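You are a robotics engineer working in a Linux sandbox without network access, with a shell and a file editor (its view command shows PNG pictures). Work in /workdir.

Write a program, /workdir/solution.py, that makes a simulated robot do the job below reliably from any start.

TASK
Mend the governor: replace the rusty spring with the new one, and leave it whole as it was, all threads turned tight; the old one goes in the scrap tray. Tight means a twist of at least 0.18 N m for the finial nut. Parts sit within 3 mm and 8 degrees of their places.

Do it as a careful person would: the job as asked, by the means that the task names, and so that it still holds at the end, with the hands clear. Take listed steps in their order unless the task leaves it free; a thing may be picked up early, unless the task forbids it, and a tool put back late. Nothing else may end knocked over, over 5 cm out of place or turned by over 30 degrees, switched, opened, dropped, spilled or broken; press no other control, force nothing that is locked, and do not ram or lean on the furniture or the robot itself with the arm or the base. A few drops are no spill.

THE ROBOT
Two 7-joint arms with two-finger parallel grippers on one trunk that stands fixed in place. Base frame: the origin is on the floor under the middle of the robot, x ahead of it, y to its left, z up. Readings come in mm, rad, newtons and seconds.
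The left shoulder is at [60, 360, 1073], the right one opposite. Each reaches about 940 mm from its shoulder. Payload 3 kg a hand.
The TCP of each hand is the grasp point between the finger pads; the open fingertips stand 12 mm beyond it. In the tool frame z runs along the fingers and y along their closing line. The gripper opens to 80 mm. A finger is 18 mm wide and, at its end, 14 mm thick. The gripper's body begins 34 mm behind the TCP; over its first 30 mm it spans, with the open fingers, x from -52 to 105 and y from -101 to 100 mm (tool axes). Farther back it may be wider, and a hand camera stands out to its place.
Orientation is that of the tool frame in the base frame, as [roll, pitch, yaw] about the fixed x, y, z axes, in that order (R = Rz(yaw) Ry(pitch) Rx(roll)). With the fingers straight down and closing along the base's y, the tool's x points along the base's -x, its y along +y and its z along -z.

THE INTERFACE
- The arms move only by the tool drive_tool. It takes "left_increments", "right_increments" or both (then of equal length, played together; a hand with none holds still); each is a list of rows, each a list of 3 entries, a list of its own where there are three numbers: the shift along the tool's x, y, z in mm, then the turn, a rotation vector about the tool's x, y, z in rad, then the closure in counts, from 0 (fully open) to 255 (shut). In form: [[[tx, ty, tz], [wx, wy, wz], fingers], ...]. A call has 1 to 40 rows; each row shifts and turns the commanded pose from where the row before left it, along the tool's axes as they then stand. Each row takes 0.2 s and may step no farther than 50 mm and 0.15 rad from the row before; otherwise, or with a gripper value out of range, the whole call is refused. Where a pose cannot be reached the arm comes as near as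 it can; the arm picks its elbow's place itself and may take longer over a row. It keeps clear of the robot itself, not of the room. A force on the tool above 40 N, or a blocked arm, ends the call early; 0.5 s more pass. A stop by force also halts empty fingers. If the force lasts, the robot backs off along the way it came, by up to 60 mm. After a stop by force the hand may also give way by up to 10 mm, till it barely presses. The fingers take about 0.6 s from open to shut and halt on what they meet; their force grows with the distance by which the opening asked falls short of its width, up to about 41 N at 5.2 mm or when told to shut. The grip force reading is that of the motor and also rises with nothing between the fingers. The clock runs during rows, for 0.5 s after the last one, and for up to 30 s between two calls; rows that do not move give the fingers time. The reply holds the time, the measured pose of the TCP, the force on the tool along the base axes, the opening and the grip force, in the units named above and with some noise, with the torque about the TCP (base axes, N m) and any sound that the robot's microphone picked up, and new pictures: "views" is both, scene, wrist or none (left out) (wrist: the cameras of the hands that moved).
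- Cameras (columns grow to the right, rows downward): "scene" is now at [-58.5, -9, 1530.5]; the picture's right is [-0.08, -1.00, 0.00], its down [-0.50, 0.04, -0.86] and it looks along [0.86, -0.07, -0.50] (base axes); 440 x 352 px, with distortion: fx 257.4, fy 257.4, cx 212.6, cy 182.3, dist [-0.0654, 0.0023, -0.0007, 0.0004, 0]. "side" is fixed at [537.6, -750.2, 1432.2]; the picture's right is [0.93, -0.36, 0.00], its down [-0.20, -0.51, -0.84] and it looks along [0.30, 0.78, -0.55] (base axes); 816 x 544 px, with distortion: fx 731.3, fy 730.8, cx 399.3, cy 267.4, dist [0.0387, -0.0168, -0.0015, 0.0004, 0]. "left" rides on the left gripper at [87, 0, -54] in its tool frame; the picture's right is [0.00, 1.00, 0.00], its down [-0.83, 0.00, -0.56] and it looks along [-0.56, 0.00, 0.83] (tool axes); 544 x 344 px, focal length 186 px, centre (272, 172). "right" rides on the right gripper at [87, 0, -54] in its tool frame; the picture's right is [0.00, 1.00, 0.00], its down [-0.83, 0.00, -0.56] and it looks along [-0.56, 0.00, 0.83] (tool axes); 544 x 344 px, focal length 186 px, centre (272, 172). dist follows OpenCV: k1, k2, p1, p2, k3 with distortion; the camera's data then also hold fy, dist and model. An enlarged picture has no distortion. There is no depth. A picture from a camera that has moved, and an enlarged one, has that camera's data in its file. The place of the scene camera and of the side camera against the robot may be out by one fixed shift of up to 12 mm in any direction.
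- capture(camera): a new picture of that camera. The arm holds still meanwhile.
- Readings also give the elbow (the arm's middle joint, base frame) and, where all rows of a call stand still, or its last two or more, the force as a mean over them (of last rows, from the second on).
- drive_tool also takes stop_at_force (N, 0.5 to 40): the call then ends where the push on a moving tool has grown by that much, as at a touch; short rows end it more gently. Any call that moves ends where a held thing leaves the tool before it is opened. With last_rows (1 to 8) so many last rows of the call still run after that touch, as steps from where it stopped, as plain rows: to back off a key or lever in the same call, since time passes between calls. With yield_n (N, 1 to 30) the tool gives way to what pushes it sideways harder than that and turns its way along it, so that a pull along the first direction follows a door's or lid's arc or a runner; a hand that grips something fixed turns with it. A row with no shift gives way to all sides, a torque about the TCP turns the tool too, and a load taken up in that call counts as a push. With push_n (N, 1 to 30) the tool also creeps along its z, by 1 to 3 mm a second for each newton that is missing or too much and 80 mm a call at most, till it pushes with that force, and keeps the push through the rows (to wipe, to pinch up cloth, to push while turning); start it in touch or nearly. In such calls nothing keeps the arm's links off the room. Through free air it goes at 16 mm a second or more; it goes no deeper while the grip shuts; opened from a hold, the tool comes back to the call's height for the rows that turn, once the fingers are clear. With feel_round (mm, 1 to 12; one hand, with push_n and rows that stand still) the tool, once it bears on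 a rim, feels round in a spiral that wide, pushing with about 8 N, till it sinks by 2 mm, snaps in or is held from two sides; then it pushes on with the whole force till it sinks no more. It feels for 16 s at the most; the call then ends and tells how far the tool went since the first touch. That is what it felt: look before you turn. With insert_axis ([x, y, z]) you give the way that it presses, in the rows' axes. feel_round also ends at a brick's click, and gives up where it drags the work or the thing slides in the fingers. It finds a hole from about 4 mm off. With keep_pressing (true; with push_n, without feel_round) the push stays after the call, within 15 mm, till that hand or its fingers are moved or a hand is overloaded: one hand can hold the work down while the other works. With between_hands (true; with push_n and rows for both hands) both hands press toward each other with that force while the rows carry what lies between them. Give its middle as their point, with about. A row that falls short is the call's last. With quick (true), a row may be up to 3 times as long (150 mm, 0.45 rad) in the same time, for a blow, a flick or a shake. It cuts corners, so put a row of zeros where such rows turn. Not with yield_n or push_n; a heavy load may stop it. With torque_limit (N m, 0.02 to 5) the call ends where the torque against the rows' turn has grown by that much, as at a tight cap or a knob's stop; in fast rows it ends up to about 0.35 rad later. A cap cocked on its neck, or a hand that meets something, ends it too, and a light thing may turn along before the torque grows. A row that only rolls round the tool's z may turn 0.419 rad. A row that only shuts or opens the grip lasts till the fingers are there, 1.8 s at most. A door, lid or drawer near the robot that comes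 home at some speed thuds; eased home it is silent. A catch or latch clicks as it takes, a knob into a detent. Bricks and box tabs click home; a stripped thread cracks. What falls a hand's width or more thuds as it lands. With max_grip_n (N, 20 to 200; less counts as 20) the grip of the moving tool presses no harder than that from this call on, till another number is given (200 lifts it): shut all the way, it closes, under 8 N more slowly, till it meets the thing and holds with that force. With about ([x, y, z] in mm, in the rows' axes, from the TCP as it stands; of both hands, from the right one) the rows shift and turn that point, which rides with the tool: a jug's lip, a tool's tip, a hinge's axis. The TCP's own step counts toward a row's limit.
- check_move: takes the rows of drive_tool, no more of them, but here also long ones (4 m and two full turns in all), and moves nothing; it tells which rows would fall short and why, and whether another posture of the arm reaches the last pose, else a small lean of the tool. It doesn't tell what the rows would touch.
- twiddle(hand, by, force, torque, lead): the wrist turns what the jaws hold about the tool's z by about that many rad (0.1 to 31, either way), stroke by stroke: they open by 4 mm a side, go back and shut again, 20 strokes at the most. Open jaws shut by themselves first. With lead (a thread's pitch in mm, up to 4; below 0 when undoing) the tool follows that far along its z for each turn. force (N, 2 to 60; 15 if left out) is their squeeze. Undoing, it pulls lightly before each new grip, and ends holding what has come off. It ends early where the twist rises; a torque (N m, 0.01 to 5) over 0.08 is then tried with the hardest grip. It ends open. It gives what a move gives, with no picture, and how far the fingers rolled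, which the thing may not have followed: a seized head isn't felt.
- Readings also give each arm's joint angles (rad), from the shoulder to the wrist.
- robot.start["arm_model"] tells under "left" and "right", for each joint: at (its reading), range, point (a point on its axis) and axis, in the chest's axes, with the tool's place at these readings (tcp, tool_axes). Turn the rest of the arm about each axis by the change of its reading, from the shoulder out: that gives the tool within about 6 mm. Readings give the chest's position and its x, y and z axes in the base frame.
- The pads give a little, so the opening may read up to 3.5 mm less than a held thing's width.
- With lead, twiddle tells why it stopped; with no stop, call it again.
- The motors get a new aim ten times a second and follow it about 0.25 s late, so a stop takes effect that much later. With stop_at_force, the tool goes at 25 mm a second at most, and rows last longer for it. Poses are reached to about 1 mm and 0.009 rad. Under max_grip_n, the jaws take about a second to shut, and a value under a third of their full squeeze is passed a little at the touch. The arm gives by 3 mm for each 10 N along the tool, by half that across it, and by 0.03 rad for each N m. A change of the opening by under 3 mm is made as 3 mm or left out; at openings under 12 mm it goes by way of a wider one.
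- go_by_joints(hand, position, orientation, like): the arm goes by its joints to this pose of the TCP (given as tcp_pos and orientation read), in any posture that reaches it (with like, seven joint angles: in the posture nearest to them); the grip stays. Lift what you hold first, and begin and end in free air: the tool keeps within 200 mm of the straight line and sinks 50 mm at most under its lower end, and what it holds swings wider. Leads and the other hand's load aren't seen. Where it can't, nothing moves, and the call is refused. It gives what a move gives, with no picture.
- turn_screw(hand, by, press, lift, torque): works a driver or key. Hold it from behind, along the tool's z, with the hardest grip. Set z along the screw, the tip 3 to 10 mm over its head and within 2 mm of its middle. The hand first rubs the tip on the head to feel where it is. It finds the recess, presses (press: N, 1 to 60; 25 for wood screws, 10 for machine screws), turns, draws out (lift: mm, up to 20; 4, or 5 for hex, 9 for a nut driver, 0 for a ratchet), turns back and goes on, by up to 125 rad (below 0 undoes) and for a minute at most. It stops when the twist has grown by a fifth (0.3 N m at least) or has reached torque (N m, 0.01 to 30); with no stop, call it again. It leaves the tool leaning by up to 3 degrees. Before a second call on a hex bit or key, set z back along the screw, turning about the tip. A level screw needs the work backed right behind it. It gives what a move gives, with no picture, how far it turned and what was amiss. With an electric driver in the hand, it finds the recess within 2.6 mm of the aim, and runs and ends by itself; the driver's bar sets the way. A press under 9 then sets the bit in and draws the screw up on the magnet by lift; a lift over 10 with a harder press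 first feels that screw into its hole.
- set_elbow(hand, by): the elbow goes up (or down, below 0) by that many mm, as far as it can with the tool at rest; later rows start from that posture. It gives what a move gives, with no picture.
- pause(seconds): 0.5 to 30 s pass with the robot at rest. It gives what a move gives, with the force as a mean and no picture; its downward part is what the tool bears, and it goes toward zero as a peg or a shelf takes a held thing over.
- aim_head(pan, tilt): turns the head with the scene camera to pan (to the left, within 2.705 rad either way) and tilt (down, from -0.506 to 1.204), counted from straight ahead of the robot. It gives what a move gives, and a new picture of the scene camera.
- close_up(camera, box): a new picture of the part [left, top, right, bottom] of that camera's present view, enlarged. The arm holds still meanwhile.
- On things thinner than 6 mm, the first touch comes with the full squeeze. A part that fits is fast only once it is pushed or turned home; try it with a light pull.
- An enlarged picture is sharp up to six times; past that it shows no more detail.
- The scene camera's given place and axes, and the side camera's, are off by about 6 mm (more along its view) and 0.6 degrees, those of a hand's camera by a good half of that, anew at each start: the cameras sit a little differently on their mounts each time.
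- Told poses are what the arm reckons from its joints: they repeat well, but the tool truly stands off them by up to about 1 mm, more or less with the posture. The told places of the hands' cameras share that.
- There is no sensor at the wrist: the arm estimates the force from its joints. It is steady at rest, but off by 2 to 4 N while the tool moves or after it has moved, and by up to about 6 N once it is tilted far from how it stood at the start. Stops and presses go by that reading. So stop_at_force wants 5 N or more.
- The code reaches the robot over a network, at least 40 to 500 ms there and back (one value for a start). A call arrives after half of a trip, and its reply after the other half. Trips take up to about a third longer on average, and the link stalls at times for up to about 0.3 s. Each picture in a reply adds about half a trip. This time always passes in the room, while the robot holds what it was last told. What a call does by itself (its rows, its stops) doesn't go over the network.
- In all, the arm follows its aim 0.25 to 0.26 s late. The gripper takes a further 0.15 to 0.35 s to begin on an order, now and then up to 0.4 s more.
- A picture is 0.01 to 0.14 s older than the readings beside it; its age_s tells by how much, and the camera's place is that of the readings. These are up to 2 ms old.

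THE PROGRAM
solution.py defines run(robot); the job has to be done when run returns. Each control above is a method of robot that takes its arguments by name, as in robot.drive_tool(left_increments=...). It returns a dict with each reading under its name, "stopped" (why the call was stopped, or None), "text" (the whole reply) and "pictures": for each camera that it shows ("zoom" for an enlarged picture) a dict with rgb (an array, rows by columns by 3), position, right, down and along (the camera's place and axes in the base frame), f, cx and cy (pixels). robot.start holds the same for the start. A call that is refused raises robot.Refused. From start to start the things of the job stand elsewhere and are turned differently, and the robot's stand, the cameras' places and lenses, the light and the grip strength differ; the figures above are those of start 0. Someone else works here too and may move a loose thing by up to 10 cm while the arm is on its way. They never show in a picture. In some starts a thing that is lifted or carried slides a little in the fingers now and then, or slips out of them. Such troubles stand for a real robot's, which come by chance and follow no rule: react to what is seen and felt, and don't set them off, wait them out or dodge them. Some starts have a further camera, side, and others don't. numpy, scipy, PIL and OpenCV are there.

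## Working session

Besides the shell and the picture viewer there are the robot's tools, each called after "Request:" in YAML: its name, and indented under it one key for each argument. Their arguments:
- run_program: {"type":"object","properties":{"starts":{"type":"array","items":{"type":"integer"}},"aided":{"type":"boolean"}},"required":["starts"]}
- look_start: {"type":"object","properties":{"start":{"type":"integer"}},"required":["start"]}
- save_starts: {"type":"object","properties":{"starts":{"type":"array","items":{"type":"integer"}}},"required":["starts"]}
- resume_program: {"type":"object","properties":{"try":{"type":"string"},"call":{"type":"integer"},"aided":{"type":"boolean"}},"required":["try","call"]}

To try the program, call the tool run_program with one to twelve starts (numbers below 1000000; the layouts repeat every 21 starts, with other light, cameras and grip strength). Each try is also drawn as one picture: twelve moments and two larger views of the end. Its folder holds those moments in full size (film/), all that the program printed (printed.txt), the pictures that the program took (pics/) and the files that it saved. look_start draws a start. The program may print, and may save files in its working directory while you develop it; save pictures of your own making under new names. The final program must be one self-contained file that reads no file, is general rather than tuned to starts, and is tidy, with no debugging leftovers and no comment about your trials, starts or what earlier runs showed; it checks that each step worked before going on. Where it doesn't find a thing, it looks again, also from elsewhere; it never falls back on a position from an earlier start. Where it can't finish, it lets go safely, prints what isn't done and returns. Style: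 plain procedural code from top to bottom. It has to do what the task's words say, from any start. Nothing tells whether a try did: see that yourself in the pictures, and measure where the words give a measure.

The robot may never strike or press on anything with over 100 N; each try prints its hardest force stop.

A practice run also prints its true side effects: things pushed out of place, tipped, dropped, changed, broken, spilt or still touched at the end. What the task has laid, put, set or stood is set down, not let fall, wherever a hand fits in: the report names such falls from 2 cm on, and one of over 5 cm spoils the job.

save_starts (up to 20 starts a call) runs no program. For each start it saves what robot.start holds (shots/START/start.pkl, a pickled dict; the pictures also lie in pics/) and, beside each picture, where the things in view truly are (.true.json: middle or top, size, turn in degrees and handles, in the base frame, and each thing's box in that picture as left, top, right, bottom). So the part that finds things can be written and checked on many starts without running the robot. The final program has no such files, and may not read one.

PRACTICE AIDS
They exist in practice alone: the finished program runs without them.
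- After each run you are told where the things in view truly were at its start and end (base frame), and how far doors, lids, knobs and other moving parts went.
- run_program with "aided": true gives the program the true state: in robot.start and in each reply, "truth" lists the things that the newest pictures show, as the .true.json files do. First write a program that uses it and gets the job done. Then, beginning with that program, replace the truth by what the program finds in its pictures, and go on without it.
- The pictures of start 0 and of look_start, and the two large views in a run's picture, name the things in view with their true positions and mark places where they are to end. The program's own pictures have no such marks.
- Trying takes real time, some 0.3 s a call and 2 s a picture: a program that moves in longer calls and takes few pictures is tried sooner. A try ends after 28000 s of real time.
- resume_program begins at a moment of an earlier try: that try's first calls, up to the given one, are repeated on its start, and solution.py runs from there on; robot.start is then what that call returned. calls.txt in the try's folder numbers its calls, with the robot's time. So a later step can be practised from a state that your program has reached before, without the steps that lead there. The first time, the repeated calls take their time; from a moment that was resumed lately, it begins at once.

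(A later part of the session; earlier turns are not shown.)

View /workdir/v/side_a.png

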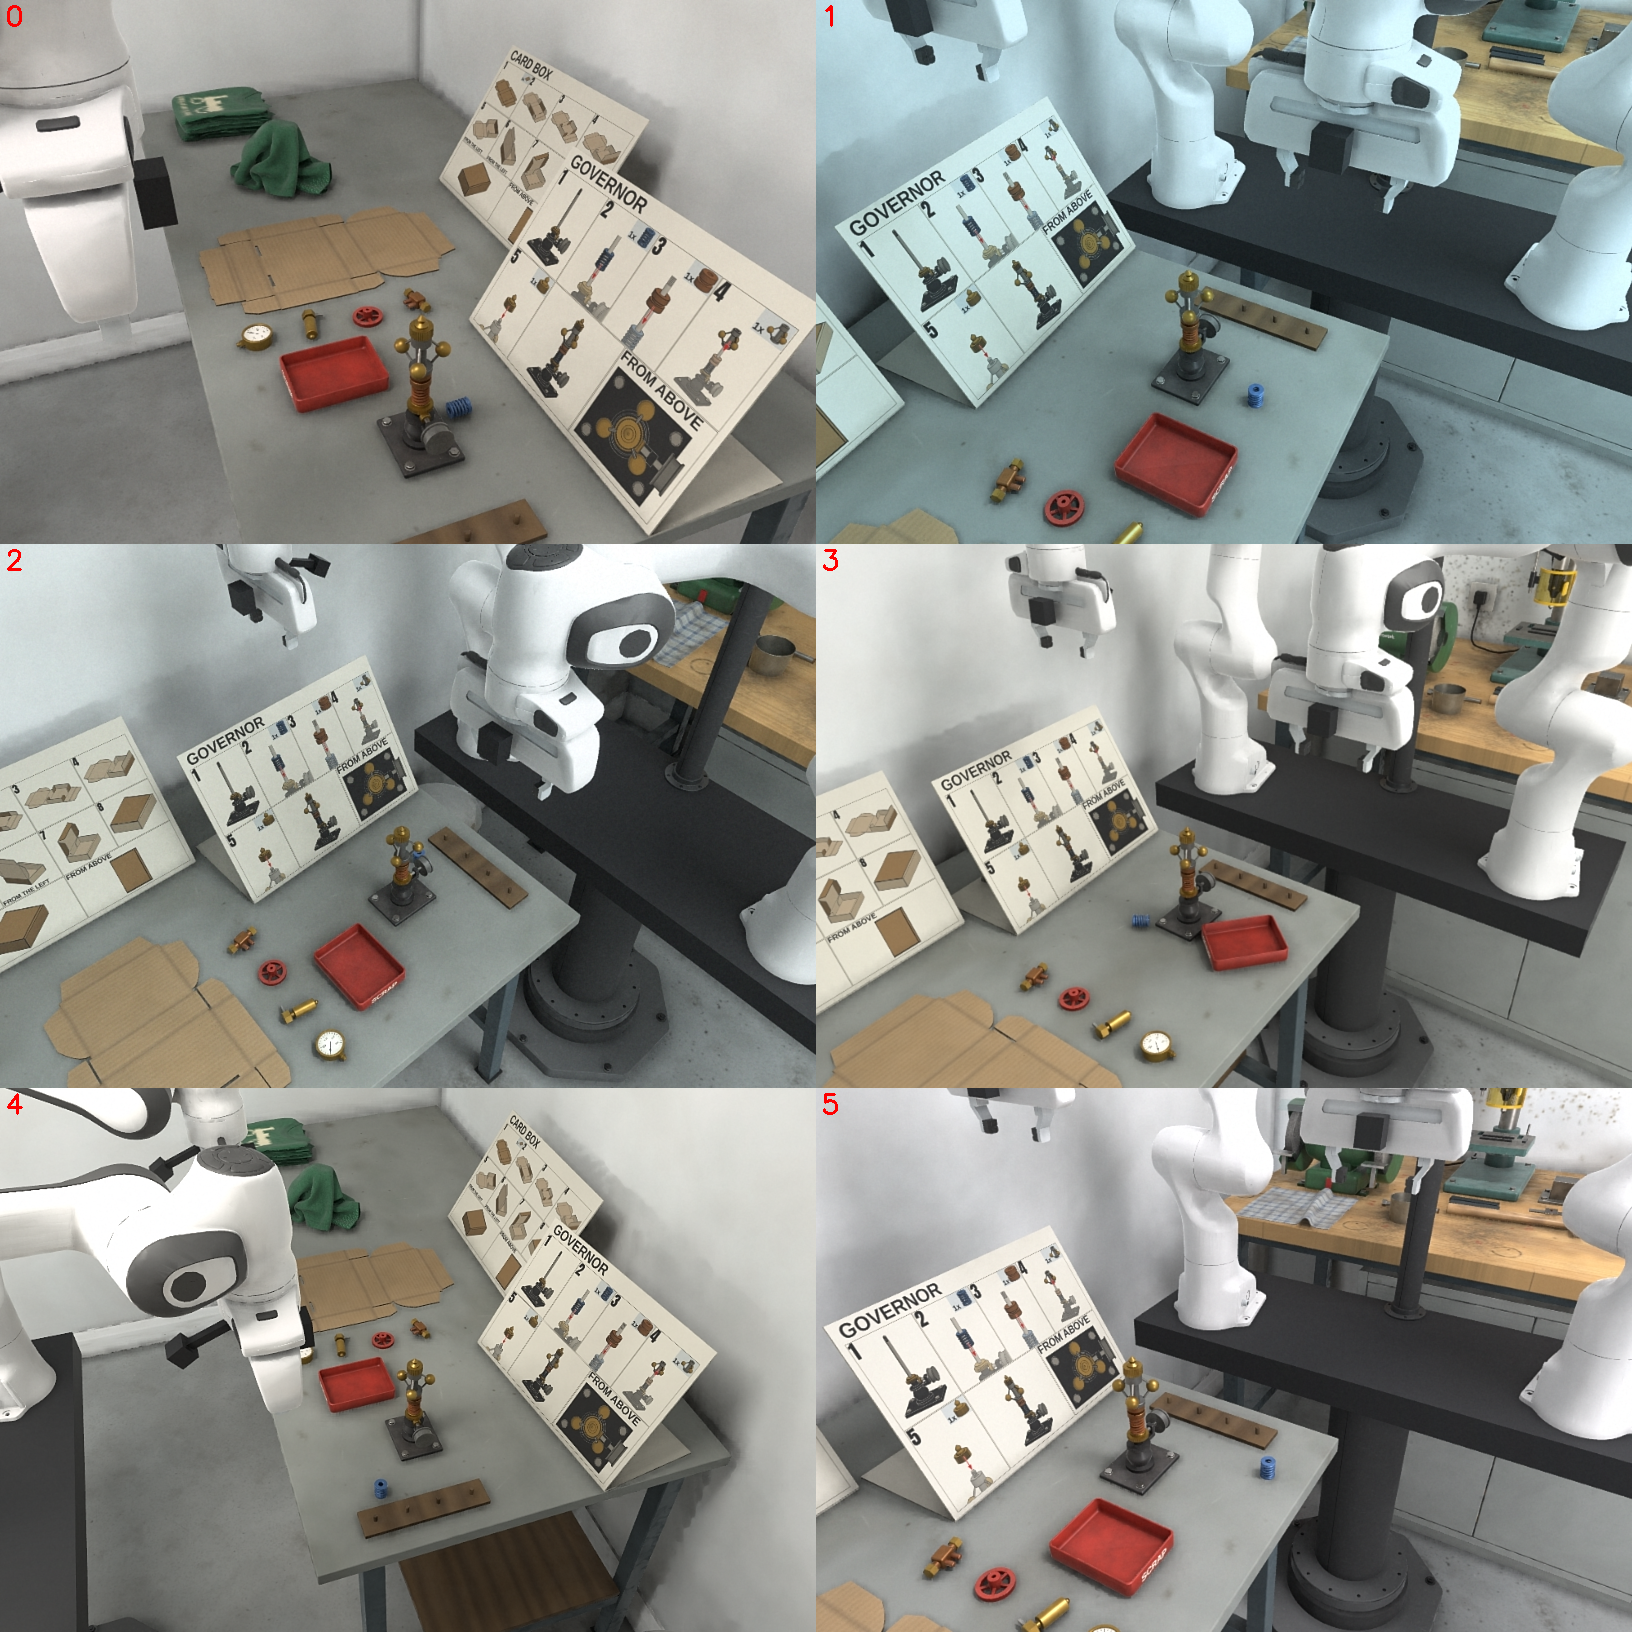

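View /workdir/v/side_b.png

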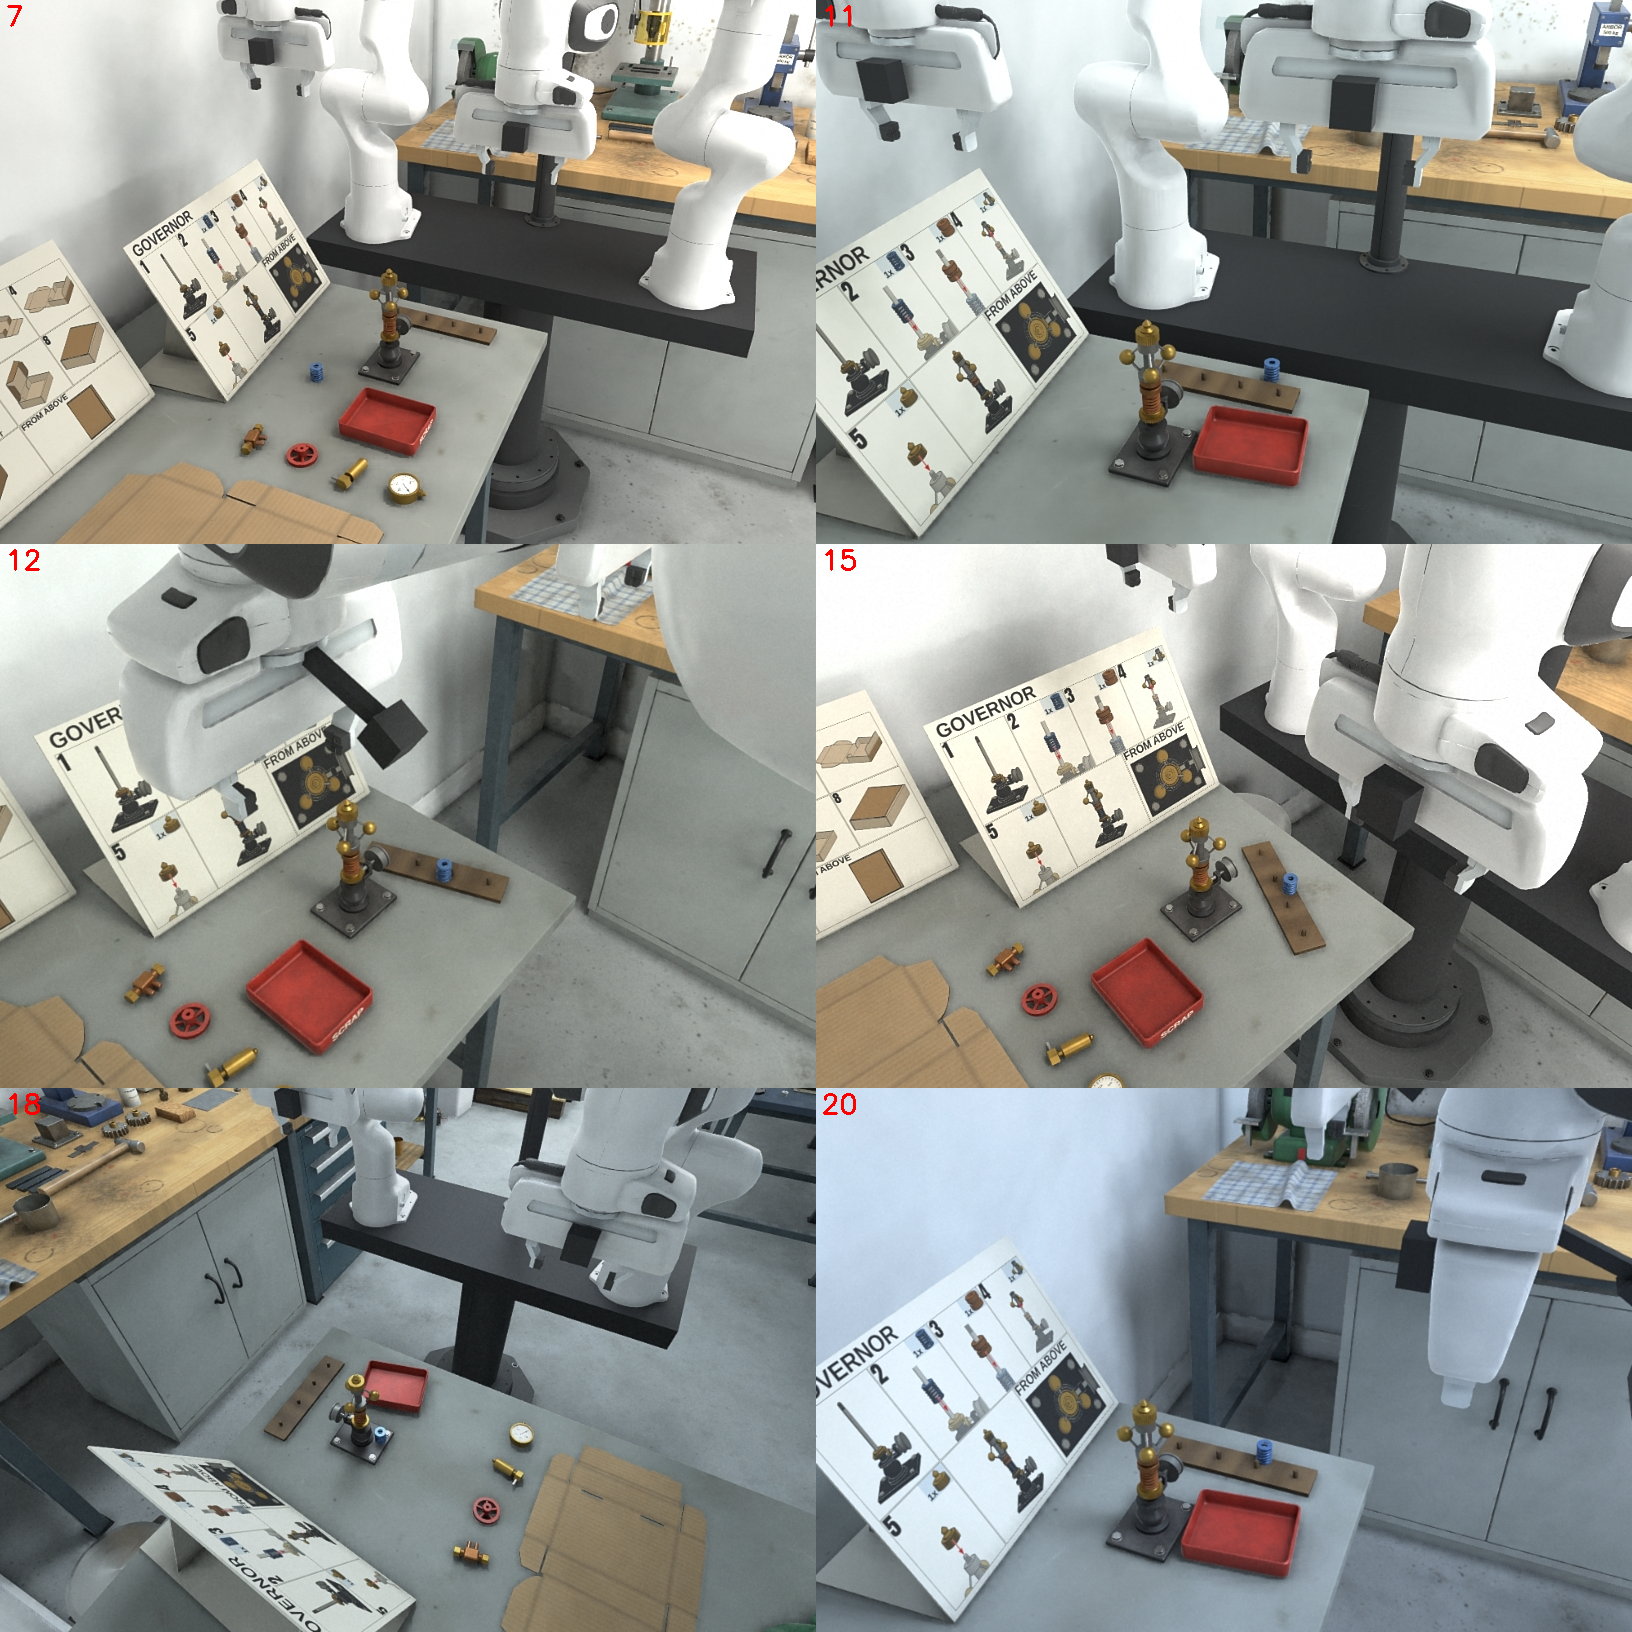

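View /workdir/v/scene_a.png

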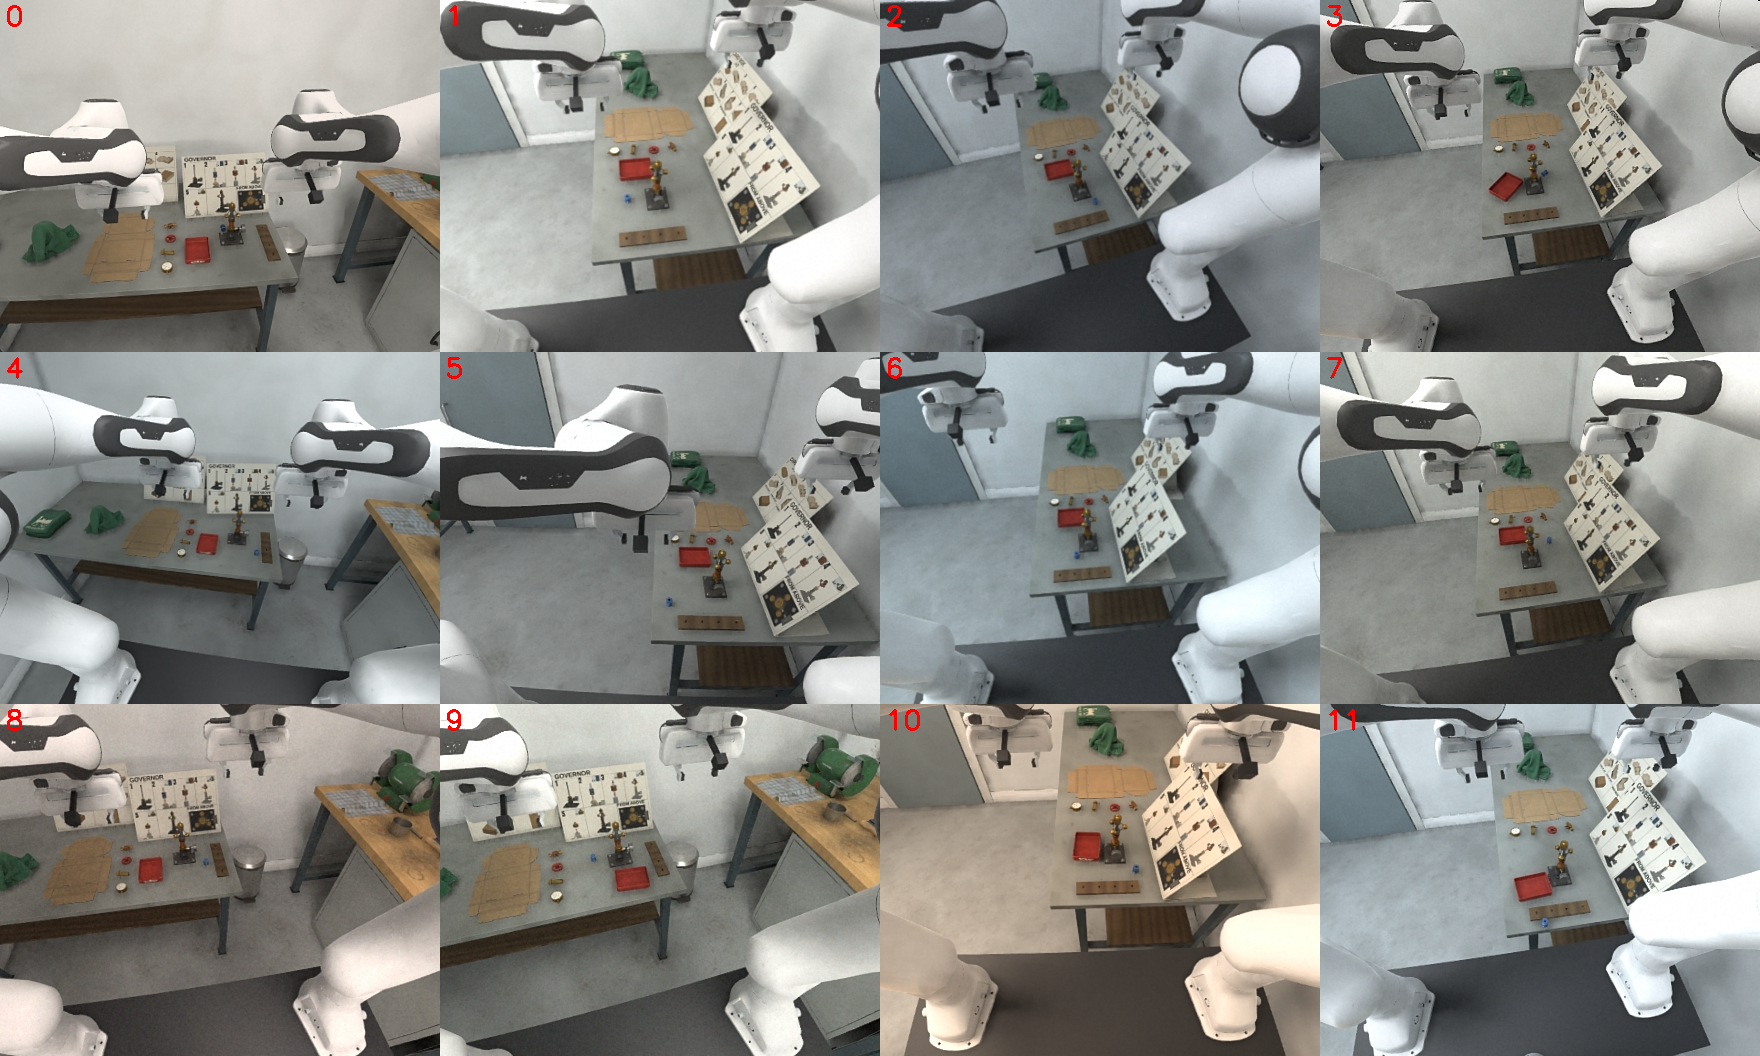

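```bash
cd /workdir; cat > solution.py <<'E'
import numpy as np, cv2
def proj(p, X):
    d=np.array(X,float)-p['position']
    z=d@p['along']
    return np.array([p['cx']+p['f']*(d@p['right'])/z, p['cy']+p['f']*(d@p['down'])/z])
def run(robot):
    p=robot.start['pictures']['side']
    def cu(box):
        r=robot.close_up(camera='side',box=[int(b) for b in box])
        z=r['pictures']['zoom']
        print({k:(v if k!='rgb' else v.shape) for k,v in z.items()}, r['t'])
    c=proj(p,[495,-100,900]); cu([c[0]-68,c[1]-45,c[0]+68,c[1]+45])
    c=proj(p,[495,-100,820]); cu([c[0]-68,c[1]-45,c[0]+68,c[1]+45])
    c=proj(p,[495,-100,760]); cu([c[0]-68,c[1]-45,c[0]+68,c[1]+45])
    cu([0,90,320,410])
    cu([80,150,216,260])
    cu([170,110,306,230])
    cu([70,250,300,400])
    cu([380,270,516,360])
    c=proj(p,[498,6,754]); cu([c[0]-68,c[1]-45,c[0]+68,c[1]+45])
E
```

```text
(no output)
```

Request:
run_program:
  starts: [1]
  aided: true

```text
start 1: the program crashed; ended at 0 s after 1 calls; force stops 0; side effects: none; picture: runs/003_start1/film.png
truly, at the start (base frame, mm): spring middle [498.0, 6.0, 754.0], turned -159.0 degrees; governor sleeve middle [495.0, -100.0, 850.0], turned -180.0 degrees; three-ball governor head middle [495.0, -105.0, 886.0], turned -180.0 degrees; finial nut middle [495.0, -100.0, 925.0], turned -180.0 degrees; rusty spring middle [495.0, -100.0, 826.0], turned -180.0 degrees; scrap tray top [645.0, -35.0, 744.0], turned -180.0 degrees; leaflet middle [488.0, -432.0, 873.0], turned -178.0 degrees; scrap tray middle [645.0, -35.0, 752.0], turned -180.0 degrees
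truly, at the end (base frame, mm): spring middle [498.0, 6.0, 754.0], turned -159.0 degrees; governor sleeve middle [495.0, -100.0, 850.0], turned -180.0 degrees; three-ball governor head middle [495.0, -105.0, 886.0], turned -180.0 degrees; finial nut middle [495.0, -100.0, 925.0], turned -180.0 degrees; rusty spring middle [495.0, -100.0, 826.0], turned -180.0 degrees; scrap tray top [645.0, -35.0, 744.0], turned -180.0 degrees; leaflet middle [488.0, -432.0, 873.0], turned -178.0 degrees; scrap tray middle [645.0, -35.0, 752.0], turned -180.0 degrees
Traceback (most recent call last):
  File "solution.py", line 12, in run
    c=proj(p,[495,-100,900]); cu([c[0]-68,c[1]-45,c[0]+68,c[1]+45])
                              ~~^^^^^^^^^^^^^^^^^^^^^^^^^^^^^^^^^^^
  File "solution.py", line 11, in cu
    print({k:(v if k!='rgb' else v.shape) for k,v in z.items()}, r['t'])
                                                                 ~^^^^^
KeyError: 't'
```

```bash
cd /workdir; sed -i "s/, r\['t'\])/, list(r), r['text'])/" solution.py
```

```text
(no output)
```

Request:
run_program:
  starts: [1]
  aided: true

```text
start 1: the program ran to its end; ended at 2 s after 9 calls; force stops 0; side effects: none; picture: runs/004_start1/film.png
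truly, at the start (base frame, mm): spring middle [498.0, 6.0, 754.0], turned -159.0 degrees; governor sleeve middle [495.0, -100.0, 850.0], turned -180.0 degrees; three-ball governor head middle [495.0, -105.0, 886.0], turned -180.0 degrees; finial nut middle [495.0, -100.0, 925.0], turned -180.0 degrees; rusty spring middle [495.0, -100.0, 826.0], turned -180.0 degrees; scrap tray top [645.0, -35.0, 744.0], turned -180.0 degrees; leaflet middle [488.0, -432.0, 873.0], turned -178.0 degrees; scrap tray middle [645.0, -35.0, 752.0], turned -180.0 degrees
truly, at the end (base frame, mm): spring middle [498.0, 6.0, 754.0], turned -159.0 degrees; governor sleeve middle [495.0, -100.0, 850.0], turned -180.0 degrees; three-ball governor head middle [495.0, -105.0, 886.0], turned -180.0 degrees; finial nut middle [495.0, -100.0, 925.0], turned -180.0 degrees; rusty spring middle [495.0, -100.0, 826.0], turned -180.0 degrees; scrap tray top [645.0, -35.0, 744.0], turned -180.0 degrees; leaflet middle [488.0, -432.0, 873.0], turned -178.0 degrees; scrap tray middle [645.0, -35.0, 752.0], turned -180.0 degrees
)} ['stopped', 'text', '6.00 times; it has an f, cx and cy of its own', 'truth', 'pictures'] 6.00 times; it has an f, cx and cy of its own
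{'position': array([1093.5,  261.3, 1500.5]), 'right': array([-0.4695,  0.8829,  0.    ]), 'down': array([ 0.5511,  0.2931, -0.7812]), 'along': array([-0.6898, -0.3668, -0.6242]), 'f': 1163.8, 'cx': 707.3, 'cy': 299.8, 'age_s': 0.044, 'rgb': (542, 816, 3)} ['stopped', 'text', '1.70 times; it has an f, cx and cy of its own', 'truth', 'pictures'] 1.70 times; it has an f, cx and cy of its own
{'position': array([1093.5,  261.3, 1500.5]), 'right': array([-0.4695,  0.8829,  0.    ]), 'down': array([ 0.5511,  0.2931, -0.7812]), 'along': array([-0.6898, -0.3668, -0.6242]), 'f': 3386.2, 'cx': 1641.6, 'cy': 577.2, 'age_s': 0.054, 'rgb': (542, 816, 3)} ['stopped', 'text', '4.94 times; it has an f, cx and cy of its own', 'truth', 'pictures'] 4.94 times; it has an f, cx and cy of its own
{'position': array([1093.5,  261.3, 1500.5]), 'right': array([-0.4695,  0.8829,  0.    ]), 'down': array([ 0.5511,  0.2931, -0.7812]), 'along': array([-0.6898, -0.3668, -0.6242]), 'f': 3103.0, 'cx': 1135.3, 'cy': 709.8, 'age_s': 0.055, 'rgb': (542, 816, 3)} ['stopped', 'text', '4.52 times; it has an f, cx and cy of its own', 'truth', 'pictures'] 4.52 times; it has an f, cx and cy of its own
{'position': array([1093.5,  261.3, 1500.5]), 'right': array([-0.4695,  0.8829,  0.    ]), 'down': array([ 0.5511,  0.2931, -0.7812]), 'along': array([-0.6898, -0.3668, -0.6242]), 'f': 2456.7, 'cx': 1171.1, 'cy': 64.5, 'age_s': 0.065, 'rgb': (542, 816, 3)} ['stopped', 'text', '3.58 times; it has an f, cx and cy of its own', 'truth', 'pictures'] 3.58 times; it has an f, cx and cy of its own
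{'position': array([1093.5,  261.3, 1500.5]), 'right': array([-0.4695,  0.8829,  0.    ]), 'down': array([ 0.5511,  0.2931, -0.7812]), 'along': array([-0.6898, -0.3668, -0.6242]), 'f': 4118.5, 'cx': 115.8, 'cy': -15.2, 'age_s': 0.056, 'rgb': (542, 816, 3)} ['stopped', 'text', '6.01 times; it has an f, cx and cy of its own', 'truth', 'pictures'] 6.01 times; it has an f, cx and cy of its own
{'position': array([1093.5,  261.3, 1500.5]), 'right': array([-0.4695,  0.8829,  0.    ]), 'down': array([ 0.5511,  0.2931, -0.7812]), 'along': array([-0.6898, -0.3668, -0.6242]), 'f': 4118.5, 'cx': 181.7, 'cy': -488.9, 'age_s': 0.066, 'rgb': (542, 816, 3)} ['stopped', 'text', '6.01 times; it has an f, cx and cy of its own', 'truth', 'pictures'] 6.01 times; it has an f, cx and cy of its own
```

```bash
cd /workdir; ls runs runs/*/ runs/*/pics; cat runs/004*/printed.txt runs/004*/calls.txt
```

```text
runs:
003_start1
004_start1

runs/003_start1/:
calls.txt
film
film.png
pics
printed.txt
solution.py

runs/003_start1/pics:
000_left.json
000_left.png
000_right.json
000_right.png
000_scene.json
000_scene.png
000_side.json
000_side.png
001_zoom.json
001_zoom.png

runs/004_start1/:
calls.txt
film
film.png
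pics
printed.txt
solution.py

runs/004_start1/pics:
000_left.json
000_left.png
000_right.json
000_right.png
000_scene.json
000_scene.png
000_side.json
000_side.png
001_zoom.json
001_zoom.png
002_zoom.json
002_zoom.png
003_zoom.json
003_zoom.png
004_zoom.json
004_zoom.png
005_zoom.json
005_zoom.png
006_zoom.json
006_zoom.png
007_zoom.json
007_zoom.png
008_zoom.json
008_zoom.png
009_zoom.json
009_zoom.png
{'position': array([1093.5,  261.3, 1500.5]), 'right': array([-0.4695,  0.8829,  0.    ]), 'down': array([ 0.5511,  0.2931, -0.7812]), 'along': array([-0.6898, -0.3668, -0.6242]), 'f': 4116.0, 'cx': 583.8, 'cy': 123.3, 'age_s': 0.079, 'rgb': (542, 816, 3)} ['stopped', 'text', '6.00 times; it has an f, cx and cy of its own', 'truth', 'pictures'] 6.00 times; it has an f, cx and cy of its own
{'position': array([1093.5,  261.3, 1500.5]), 'right': array([-0.4695,  0.8829,  0.    ]), 'down': array([ 0.5511,  0.2931, -0.7812]), 'along': array([-0.6898, -0.3668, -0.6242]), 'f': 4116.0, 'cx': 571.6, 'cy': -135.2, 'age_s': 0.089, 'rgb': (542, 816, 3)} ['stopped', 'text', '6.00 times; it has an f, cx and cy of its own', 'truth', 'pictures'] 6.00 times; it has an f, cx and cy of its own
{'position': array([1093.5,  261.3, 1500.5]), 'right': array([-0.4695,  0.8829,  0.    ]), 'down': array([ 0.5511,  0.2931, -0.7812]), 'along': array([-0.6898, -0.3668, -0.6242]), 'f': 4116.0, 'cx': 565.8, 'cy': -308.9, 'age_s': 0.043, 'rgb': (542, 816, 3)} ['stopped', 'text', '6.00 times; it has an f, cx and cy of its own', 'truth', 'pictures'] 6.00 times; it has an f, cx and cy of its own
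{'position': array([1093.5,  261.3, 1500.5]), 'right': array([-0.4695,  0.8829,  0.    ]), 'down': array([ 0.5511,  0.2931, -0.7812]), 'along': array([-0.6898, -0.3668, -0.6242]), 'f': 1163.8, 'cx': 707.3, 'cy': 299.8, 'age_s': 0.044, 'rgb': (542, 816, 3)} ['stopped', 'text', '1.70 times; it has an f, cx and cy of its own', 'truth', 'pictures'] 1.70 times; it has an f, cx and cy of its own
{'position': array([1093.5,  261.3, 1500.5]), 'right': array([-0.4695,  0.8829,  0.    ]), 'down': array([ 0.5511,  0.2931, -0.7812]), 'along': array([-0.6898, -0.3668, -0.6242]), 'f': 3386.2, 'cx': 1641.6, 'cy': 577.2, 'age_s': 0.054, 'rgb': (542, 816, 3)} ['stopped', 'text', '4.94 times; it has an f, cx and cy of its own', 'truth', 'pictures'] 4.94 times; it has an f, cx and cy of its own
{'position': array([1093.5,  261.3, 1500.5]), 'right': array([-0.4695,  0.8829,  0.    ]), 'down': array([ 0.5511,  0.2931, -0.7812]), 'along': array([-0.6898, -0.3668, -0.6242]), 'f': 3103.0, 'cx': 1135.3, 'cy': 709.8, 'age_s': 0.055, 'rgb': (542, 816, 3)} ['stopped', 'text', '4.52 times; it has an f, cx and cy of its own', 'truth', 'pictures'] 4.52 times; it has an f, cx and cy of its own
{'position': array([1093.5,  261.3, 1500.5]), 'right': array([-0.4695,  0.8829,  0.    ]), 'down': array([ 0.5511,  0.2931, -0.7812]), 'along': array([-0.6898, -0.3668, -0.6242]), 'f': 2456.7, 'cx': 1171.1, 'cy': 64.5, 'age_s': 0.065, 'rgb': (542, 816, 3)} ['stopped', 'text', '3.58 times; it has an f, cx and cy of its own', 'truth', 'pictures'] 3.58 times; it has an f, cx and cy of its own
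{'position': array([1093.5,  261.3, 1500.5]), 'right': array([-0.4695,  0.8829,  0.    ]), 'down': array([ 0.5511,  0.2931, -0.7812]), 'along': array([-0.6898, -0.3668, -0.6242]), 'f': 4118.5, 'cx': 115.8, 'cy': -15.2, 'age_s': 0.056, 'rgb': (542, 816, 3)} ['stopped', 'text', '6.01 times; it has an f, cx and cy of its own', 'truth', 'pictures'] 6.01 times; it has an f, cx and cy of its own
{'position': array([1093.5,  261.3, 1500.5]), 'right': array([-0.4695,  0.8829,  0.    ]), 'down': array([ 0.5511,  0.2931, -0.7812]), 'along': array([-0.6898, -0.3668, -0.6242]), 'f': 4118.5, 'cx': 181.7, 'cy': -488.9, 'age_s': 0.066, 'rgb': (542, 816, 3)} ['stopped', 'text', '6.01 times; it has an f, cx and cy of its own', 'truth', 'pictures'] 6.01 times; it has an f, cx and cy of its own
1 0.1 s close_up
2 0.3 s close_up
3 0.5 s close_up
4 0.7 s close_up
5 0.9 s close_up
6 1.1 s close_up
7 1.4 s close_up
8 1.6 s close_up
9 1.8 s close_up
```

```bash
cd /workdir; cat > dev/tile.py <<'E'
import sys, numpy as np, cv2
out=sys.argv[1]; nc=int(sys.argv[2]); sc=float(sys.argv[3]); fs=sys.argv[4:]
ims=[]
for f in fs:
    im=cv2.imread(f)
    if sc!=1: im=cv2.resize(im,None,fx=sc,fy=sc,interpolation=cv2.INTER_AREA if sc<1 else cv2.INTER_CUBIC)
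    p=f.split('/'); cv2.putText(im,(p[1] if len(p)>2 else '')+' '+p[-1][:-4],(3,14),0,0.45,(0,0,255),1)
    ims.append(im)
H=max(i.shape[0] for i in ims); W=max(i.shape[1] for i in ims)
ims=[cv2.copyMakeBorder(i,0,H-i.shape[0],0,W-i.shape[1],0) for i in ims]
while len(ims)%nc: ims.append(np.zeros_like(ims[0]))
cv2.imwrite(out,np.vstack([np.hstack(ims[i:i+nc]) for i in range(0,len(ims),nc)]))
E
P=runs/004_start1/pics; python3 dev/tile.py v/a.png 2 1 $P/001_zoom.png $P/002_zoom.png $P/003_zoom.png $P/009_zoom.png $P/008_zoom.png $P/004_zoom.png;  python3 dev/tile.py v/b.png 2 1 $P/005_zoom.png $P/006_zoom.png $P/007_zoom.png
```

```text
(no output)
```

View /workdir/v/a.png

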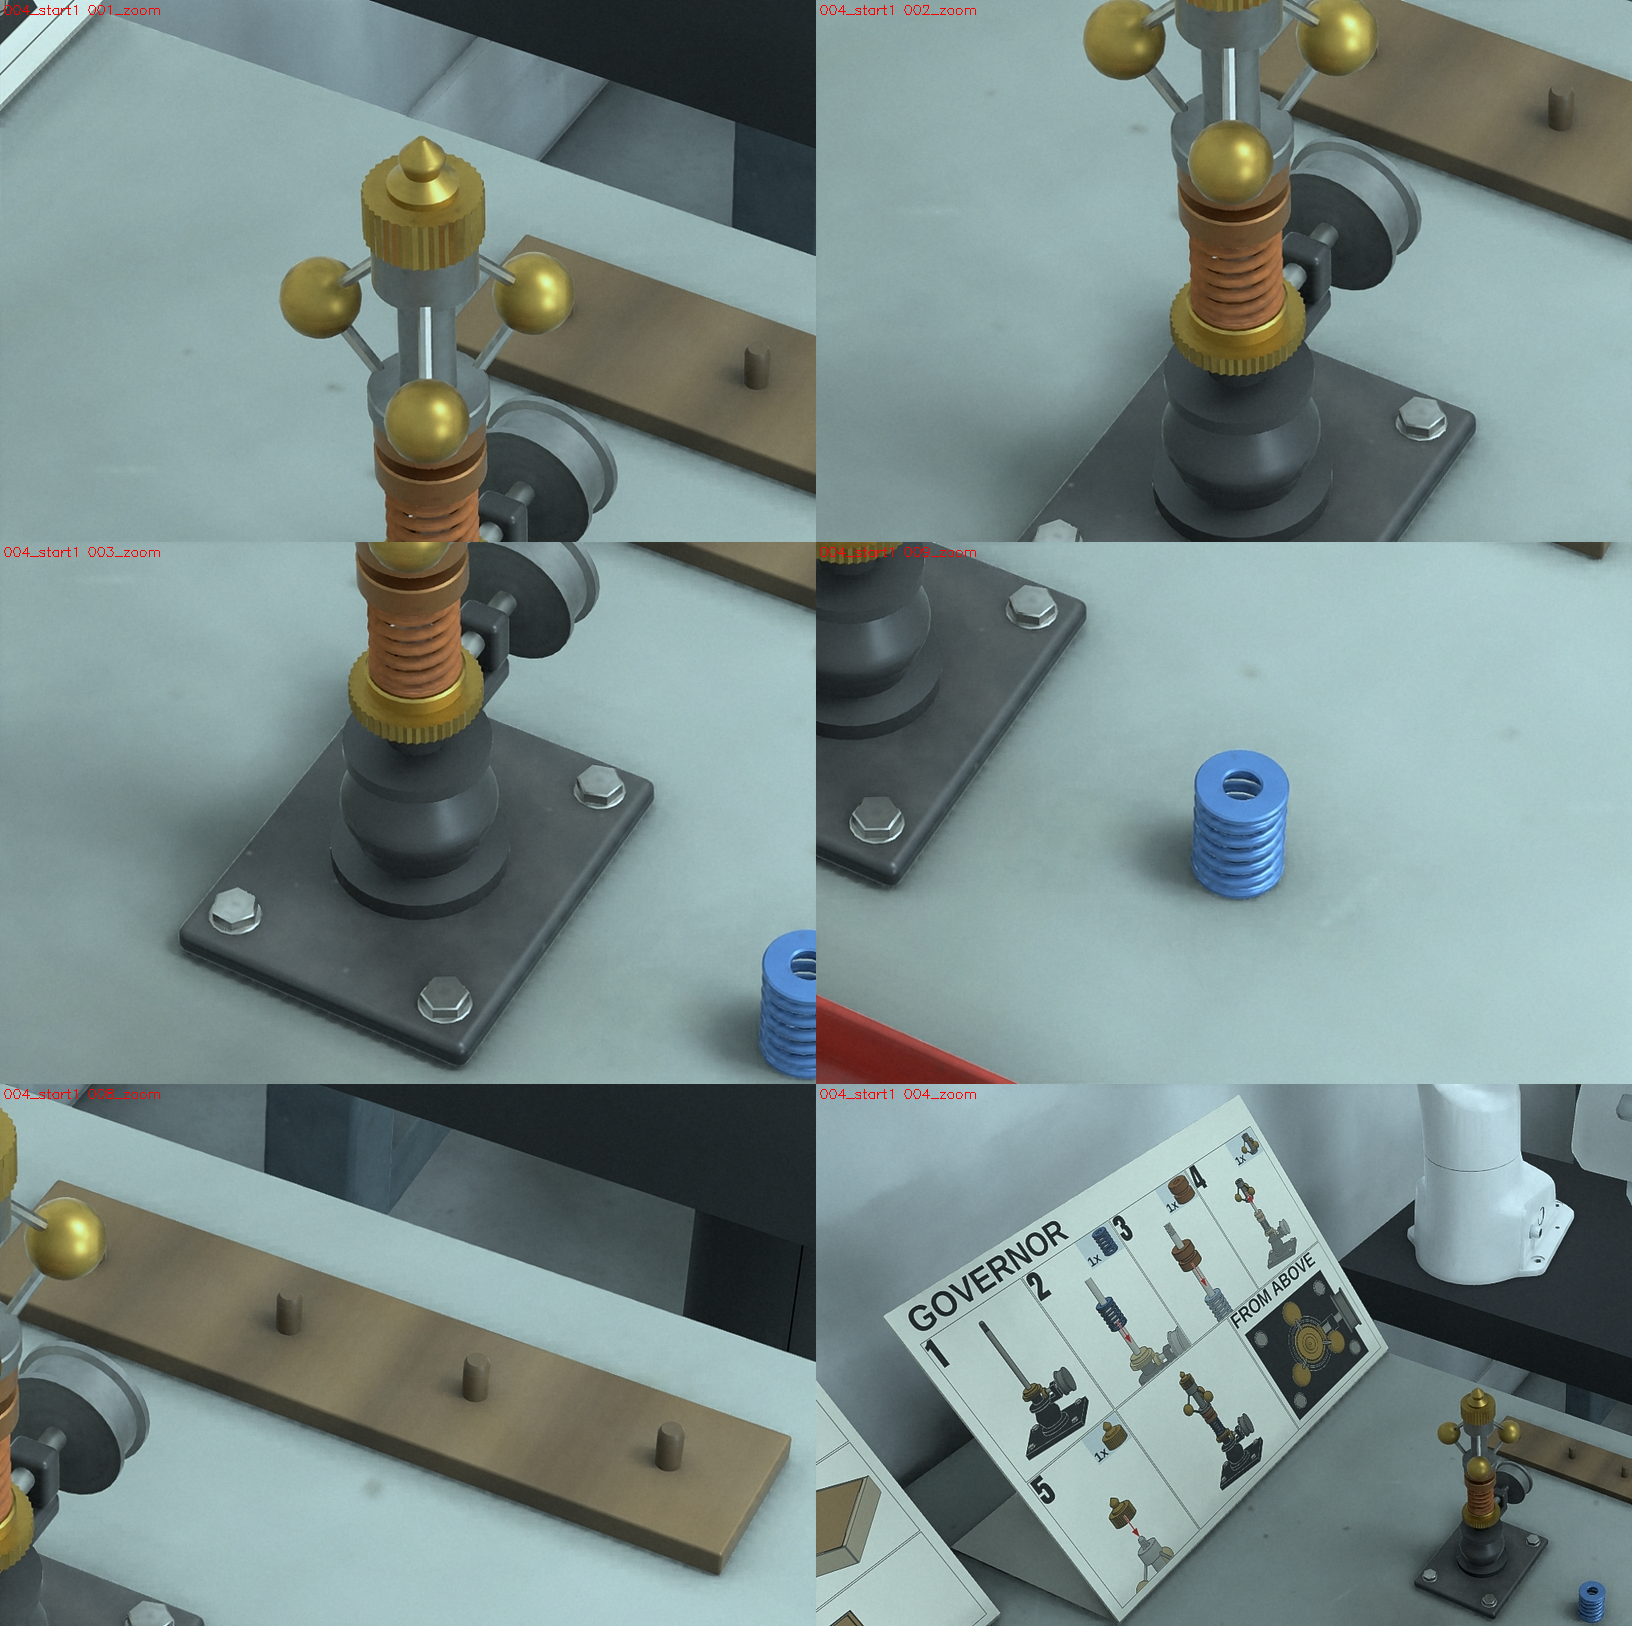

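View /workdir/v/b.png

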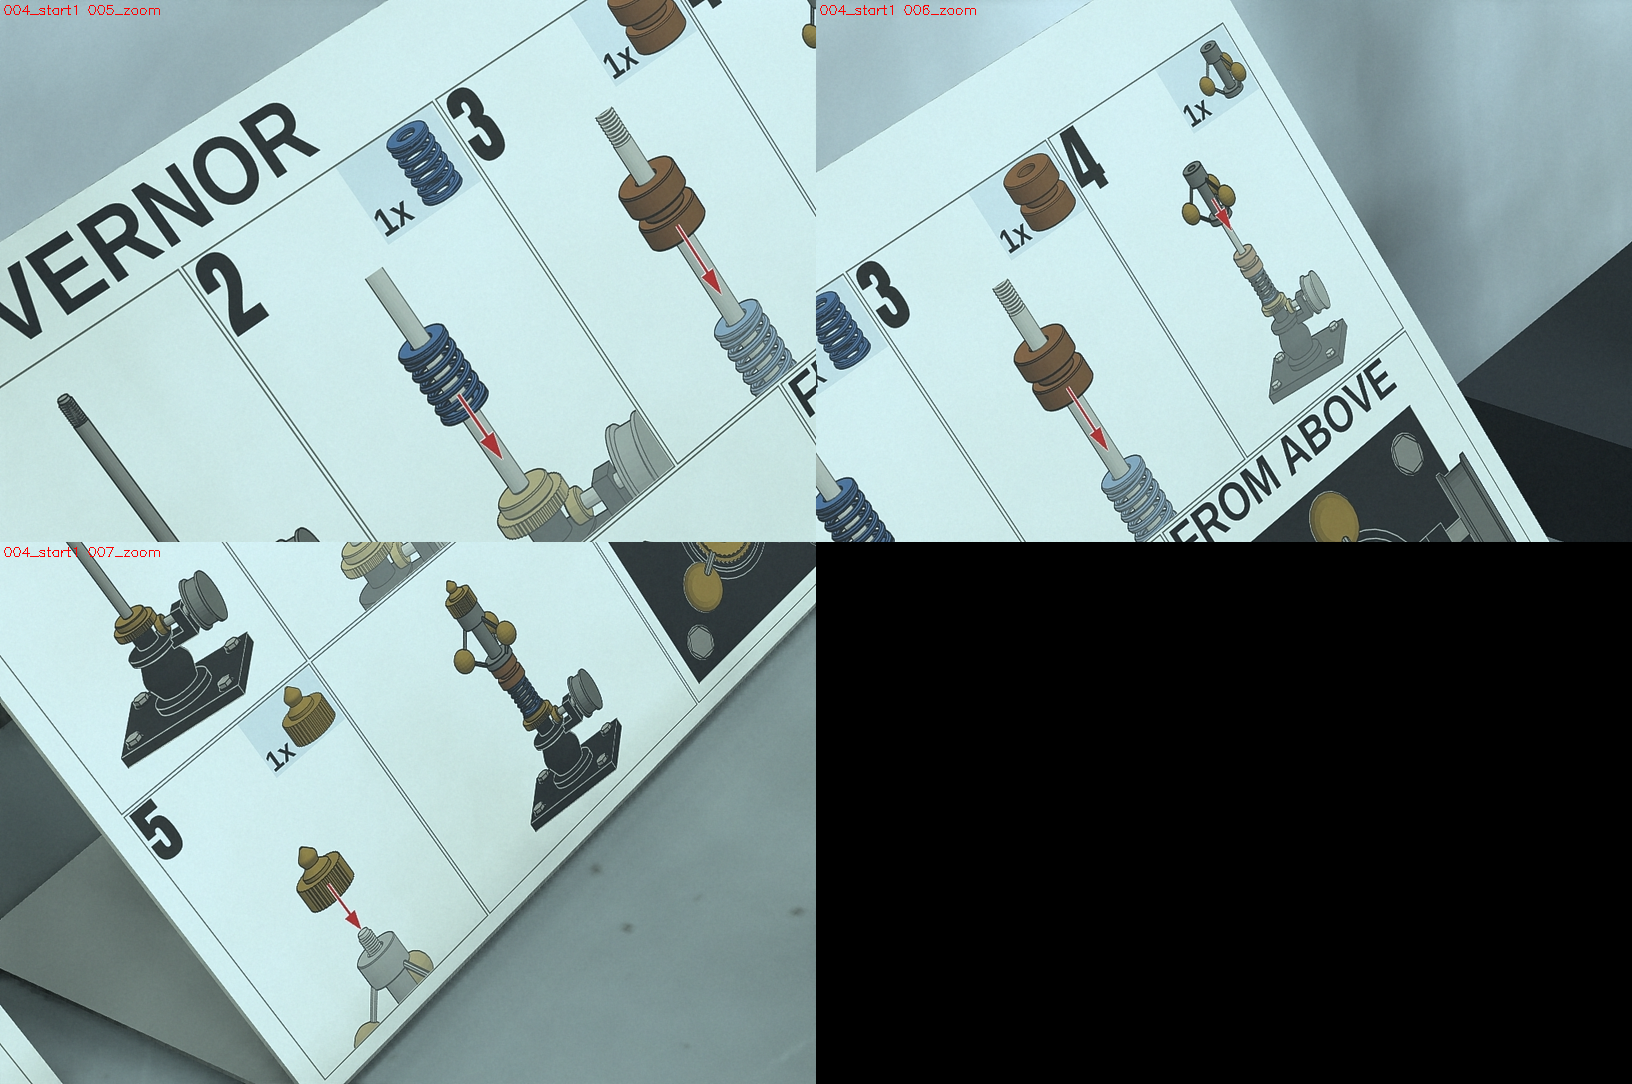

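```bash
cd /workdir; cat > dev/lib0.py <<'E'
import numpy as np, cv2, math
from scipy.spatial.transform import Rotation as Rot
np.set_printoptions(precision=2,suppress=True,linewidth=200)
S={}
def unit(v):
    v=np.array(v,float); return v/np.linalg.norm(v)
def proj(p, X):
    d=np.array(X,float)-p['position']
    z=d@p['along']
    return np.array([p['cx']+p['f']*(d@p['right'])/z, p['cy']+p['f']*(d@p['down'])/z]).T
def note(r):
    if 't' in r: S['r']=r
    if 'truth' in r: S['truth']=r['truth']
    return r
def pose(h):
    r=S['r']; return np.array(r[h+'_tcp_pos'],float), Rot.from_euler('xyz',r[h+'_orientation']).as_matrix()
def rows_to(p0,R0,p1,R1,g,mm=40,rad=0.12):
    w=Rot.from_matrix(R0.T@R1).as_rotvec()
    n=max(1,int(math.ceil(max(np.linalg.norm(p1-p0)/mm,np.linalg.norm(w)/rad))))
    rows=[];R=R0
    for i in range(n):
        rows.append([(R.T@(p1-p0)/n).tolist(),(w/n).tolist(),g]); R=R@Rot.from_rotvec(w/n).as_matrix()
    return rows
def drive(h,rows,**k):
    for i in range(0,len(rows),40):
        r=note(S['robot'].drive_tool(**{h+'_increments':rows[i:i+40]},**k))
        if r['stopped']: print('STOP',r['stopped']); break
    return r
def move(h,p=None,R=None,mm=40,rad=0.12,**k):
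    p0,R0=pose(h)
    p=p0 if p is None else np.array(p,float); R=R0 if R is None else R
    r=drive(h,rows_to(p0,R0,p,R,S['g'][h],mm,rad),**k)
    p1,R1=pose(h)
    print(h,'at',p1,'err',p1-p,np.degrees(Rot.from_matrix(R1@R.T).as_rotvec()),'F',r[h+'_contact_force'],'M',r[h+'_moment'],'w',r[h+'_grip_width'],'q',r[h+'_joint angles'])
    return r
def grip(h,g,**k):
    S['g'][h]=g
    r=drive(h,[[[0,0,0],[0,0,0],g]],**k)
    print('grip',g,r[h+'_grip_width'],r[h+'_grip_force'],'F',r[h+'_contact_force'],'M',r[h+'_moment'],r[h+'_tcp_pos'])
    return r
def cnt(w): return int(round(255*(1-w/80)))
def tool(head,tilt):
    "head: heading (deg) of the tool's x seen from above; tilt: fingers lean toward that heading"
    a,t=np.radians(head),np.radians(tilt)
    hd=np.array([np.cos(a),np.sin(a),0]); up=np.array([0,0,1.])
    z=hd*np.sin(t)-up*np.cos(t); x=hd*np.cos(t)+up*np.sin(t)
    return np.column_stack([x,np.cross(z,x),z])
def begin(robot):
    S['robot']=robot; note(robot.start); S['g']={'left':0,'right':0}
def zoom(cam,c,w,h):
    return note(S['robot'].close_up(camera=cam,box=[int(c[0]-w/2),int(c[1]-h/2),int(c[0]+w/2),int(c[1]+h/2)]))['pictures']['zoom']
def side(X,w=136):
    return zoom('side',proj(S['robot'].start['pictures']['side'],X),w,w*2/3)
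def show_truth():
    for t in S.get('truth',[]):
        if isinstance(t,dict) and not t['name'].startswith(('brown','leaf','press')): print('   T',{k:v for k,v in t.items() if k not in('box','boxes','size')})
E
cat > dev/t1.py <<'E'
def run(robot):
    begin(robot)
    sp=robot.start['pictures']['side']
    print(robot.start['truth'])
    P=np.array([620,-250,1100.])
    y=unit(P+[0,0,50]-sp['position']); z=unit(np.array([0,0,-1.])-y*(-y[2])); x=np.cross(y,z)
    R=np.column_stack([x,y,z])
    r=move('right',P,R); print(r['text'])
    r=move('right',P,R)
    r=grip('right',cnt(22)); print(r['text'])
    side(P-z*60,420)
    print(pose('right'))
    r=move('right',P,R@Rot.from_rotvec([0,0,np.pi/2]).as_matrix())
    side(P-z*60,480)
    print(pose('right'))
    robot.capture(camera='right')
E
cat dev/lib0.py dev/t1.py > solution.py
```

```text
(no output)
```

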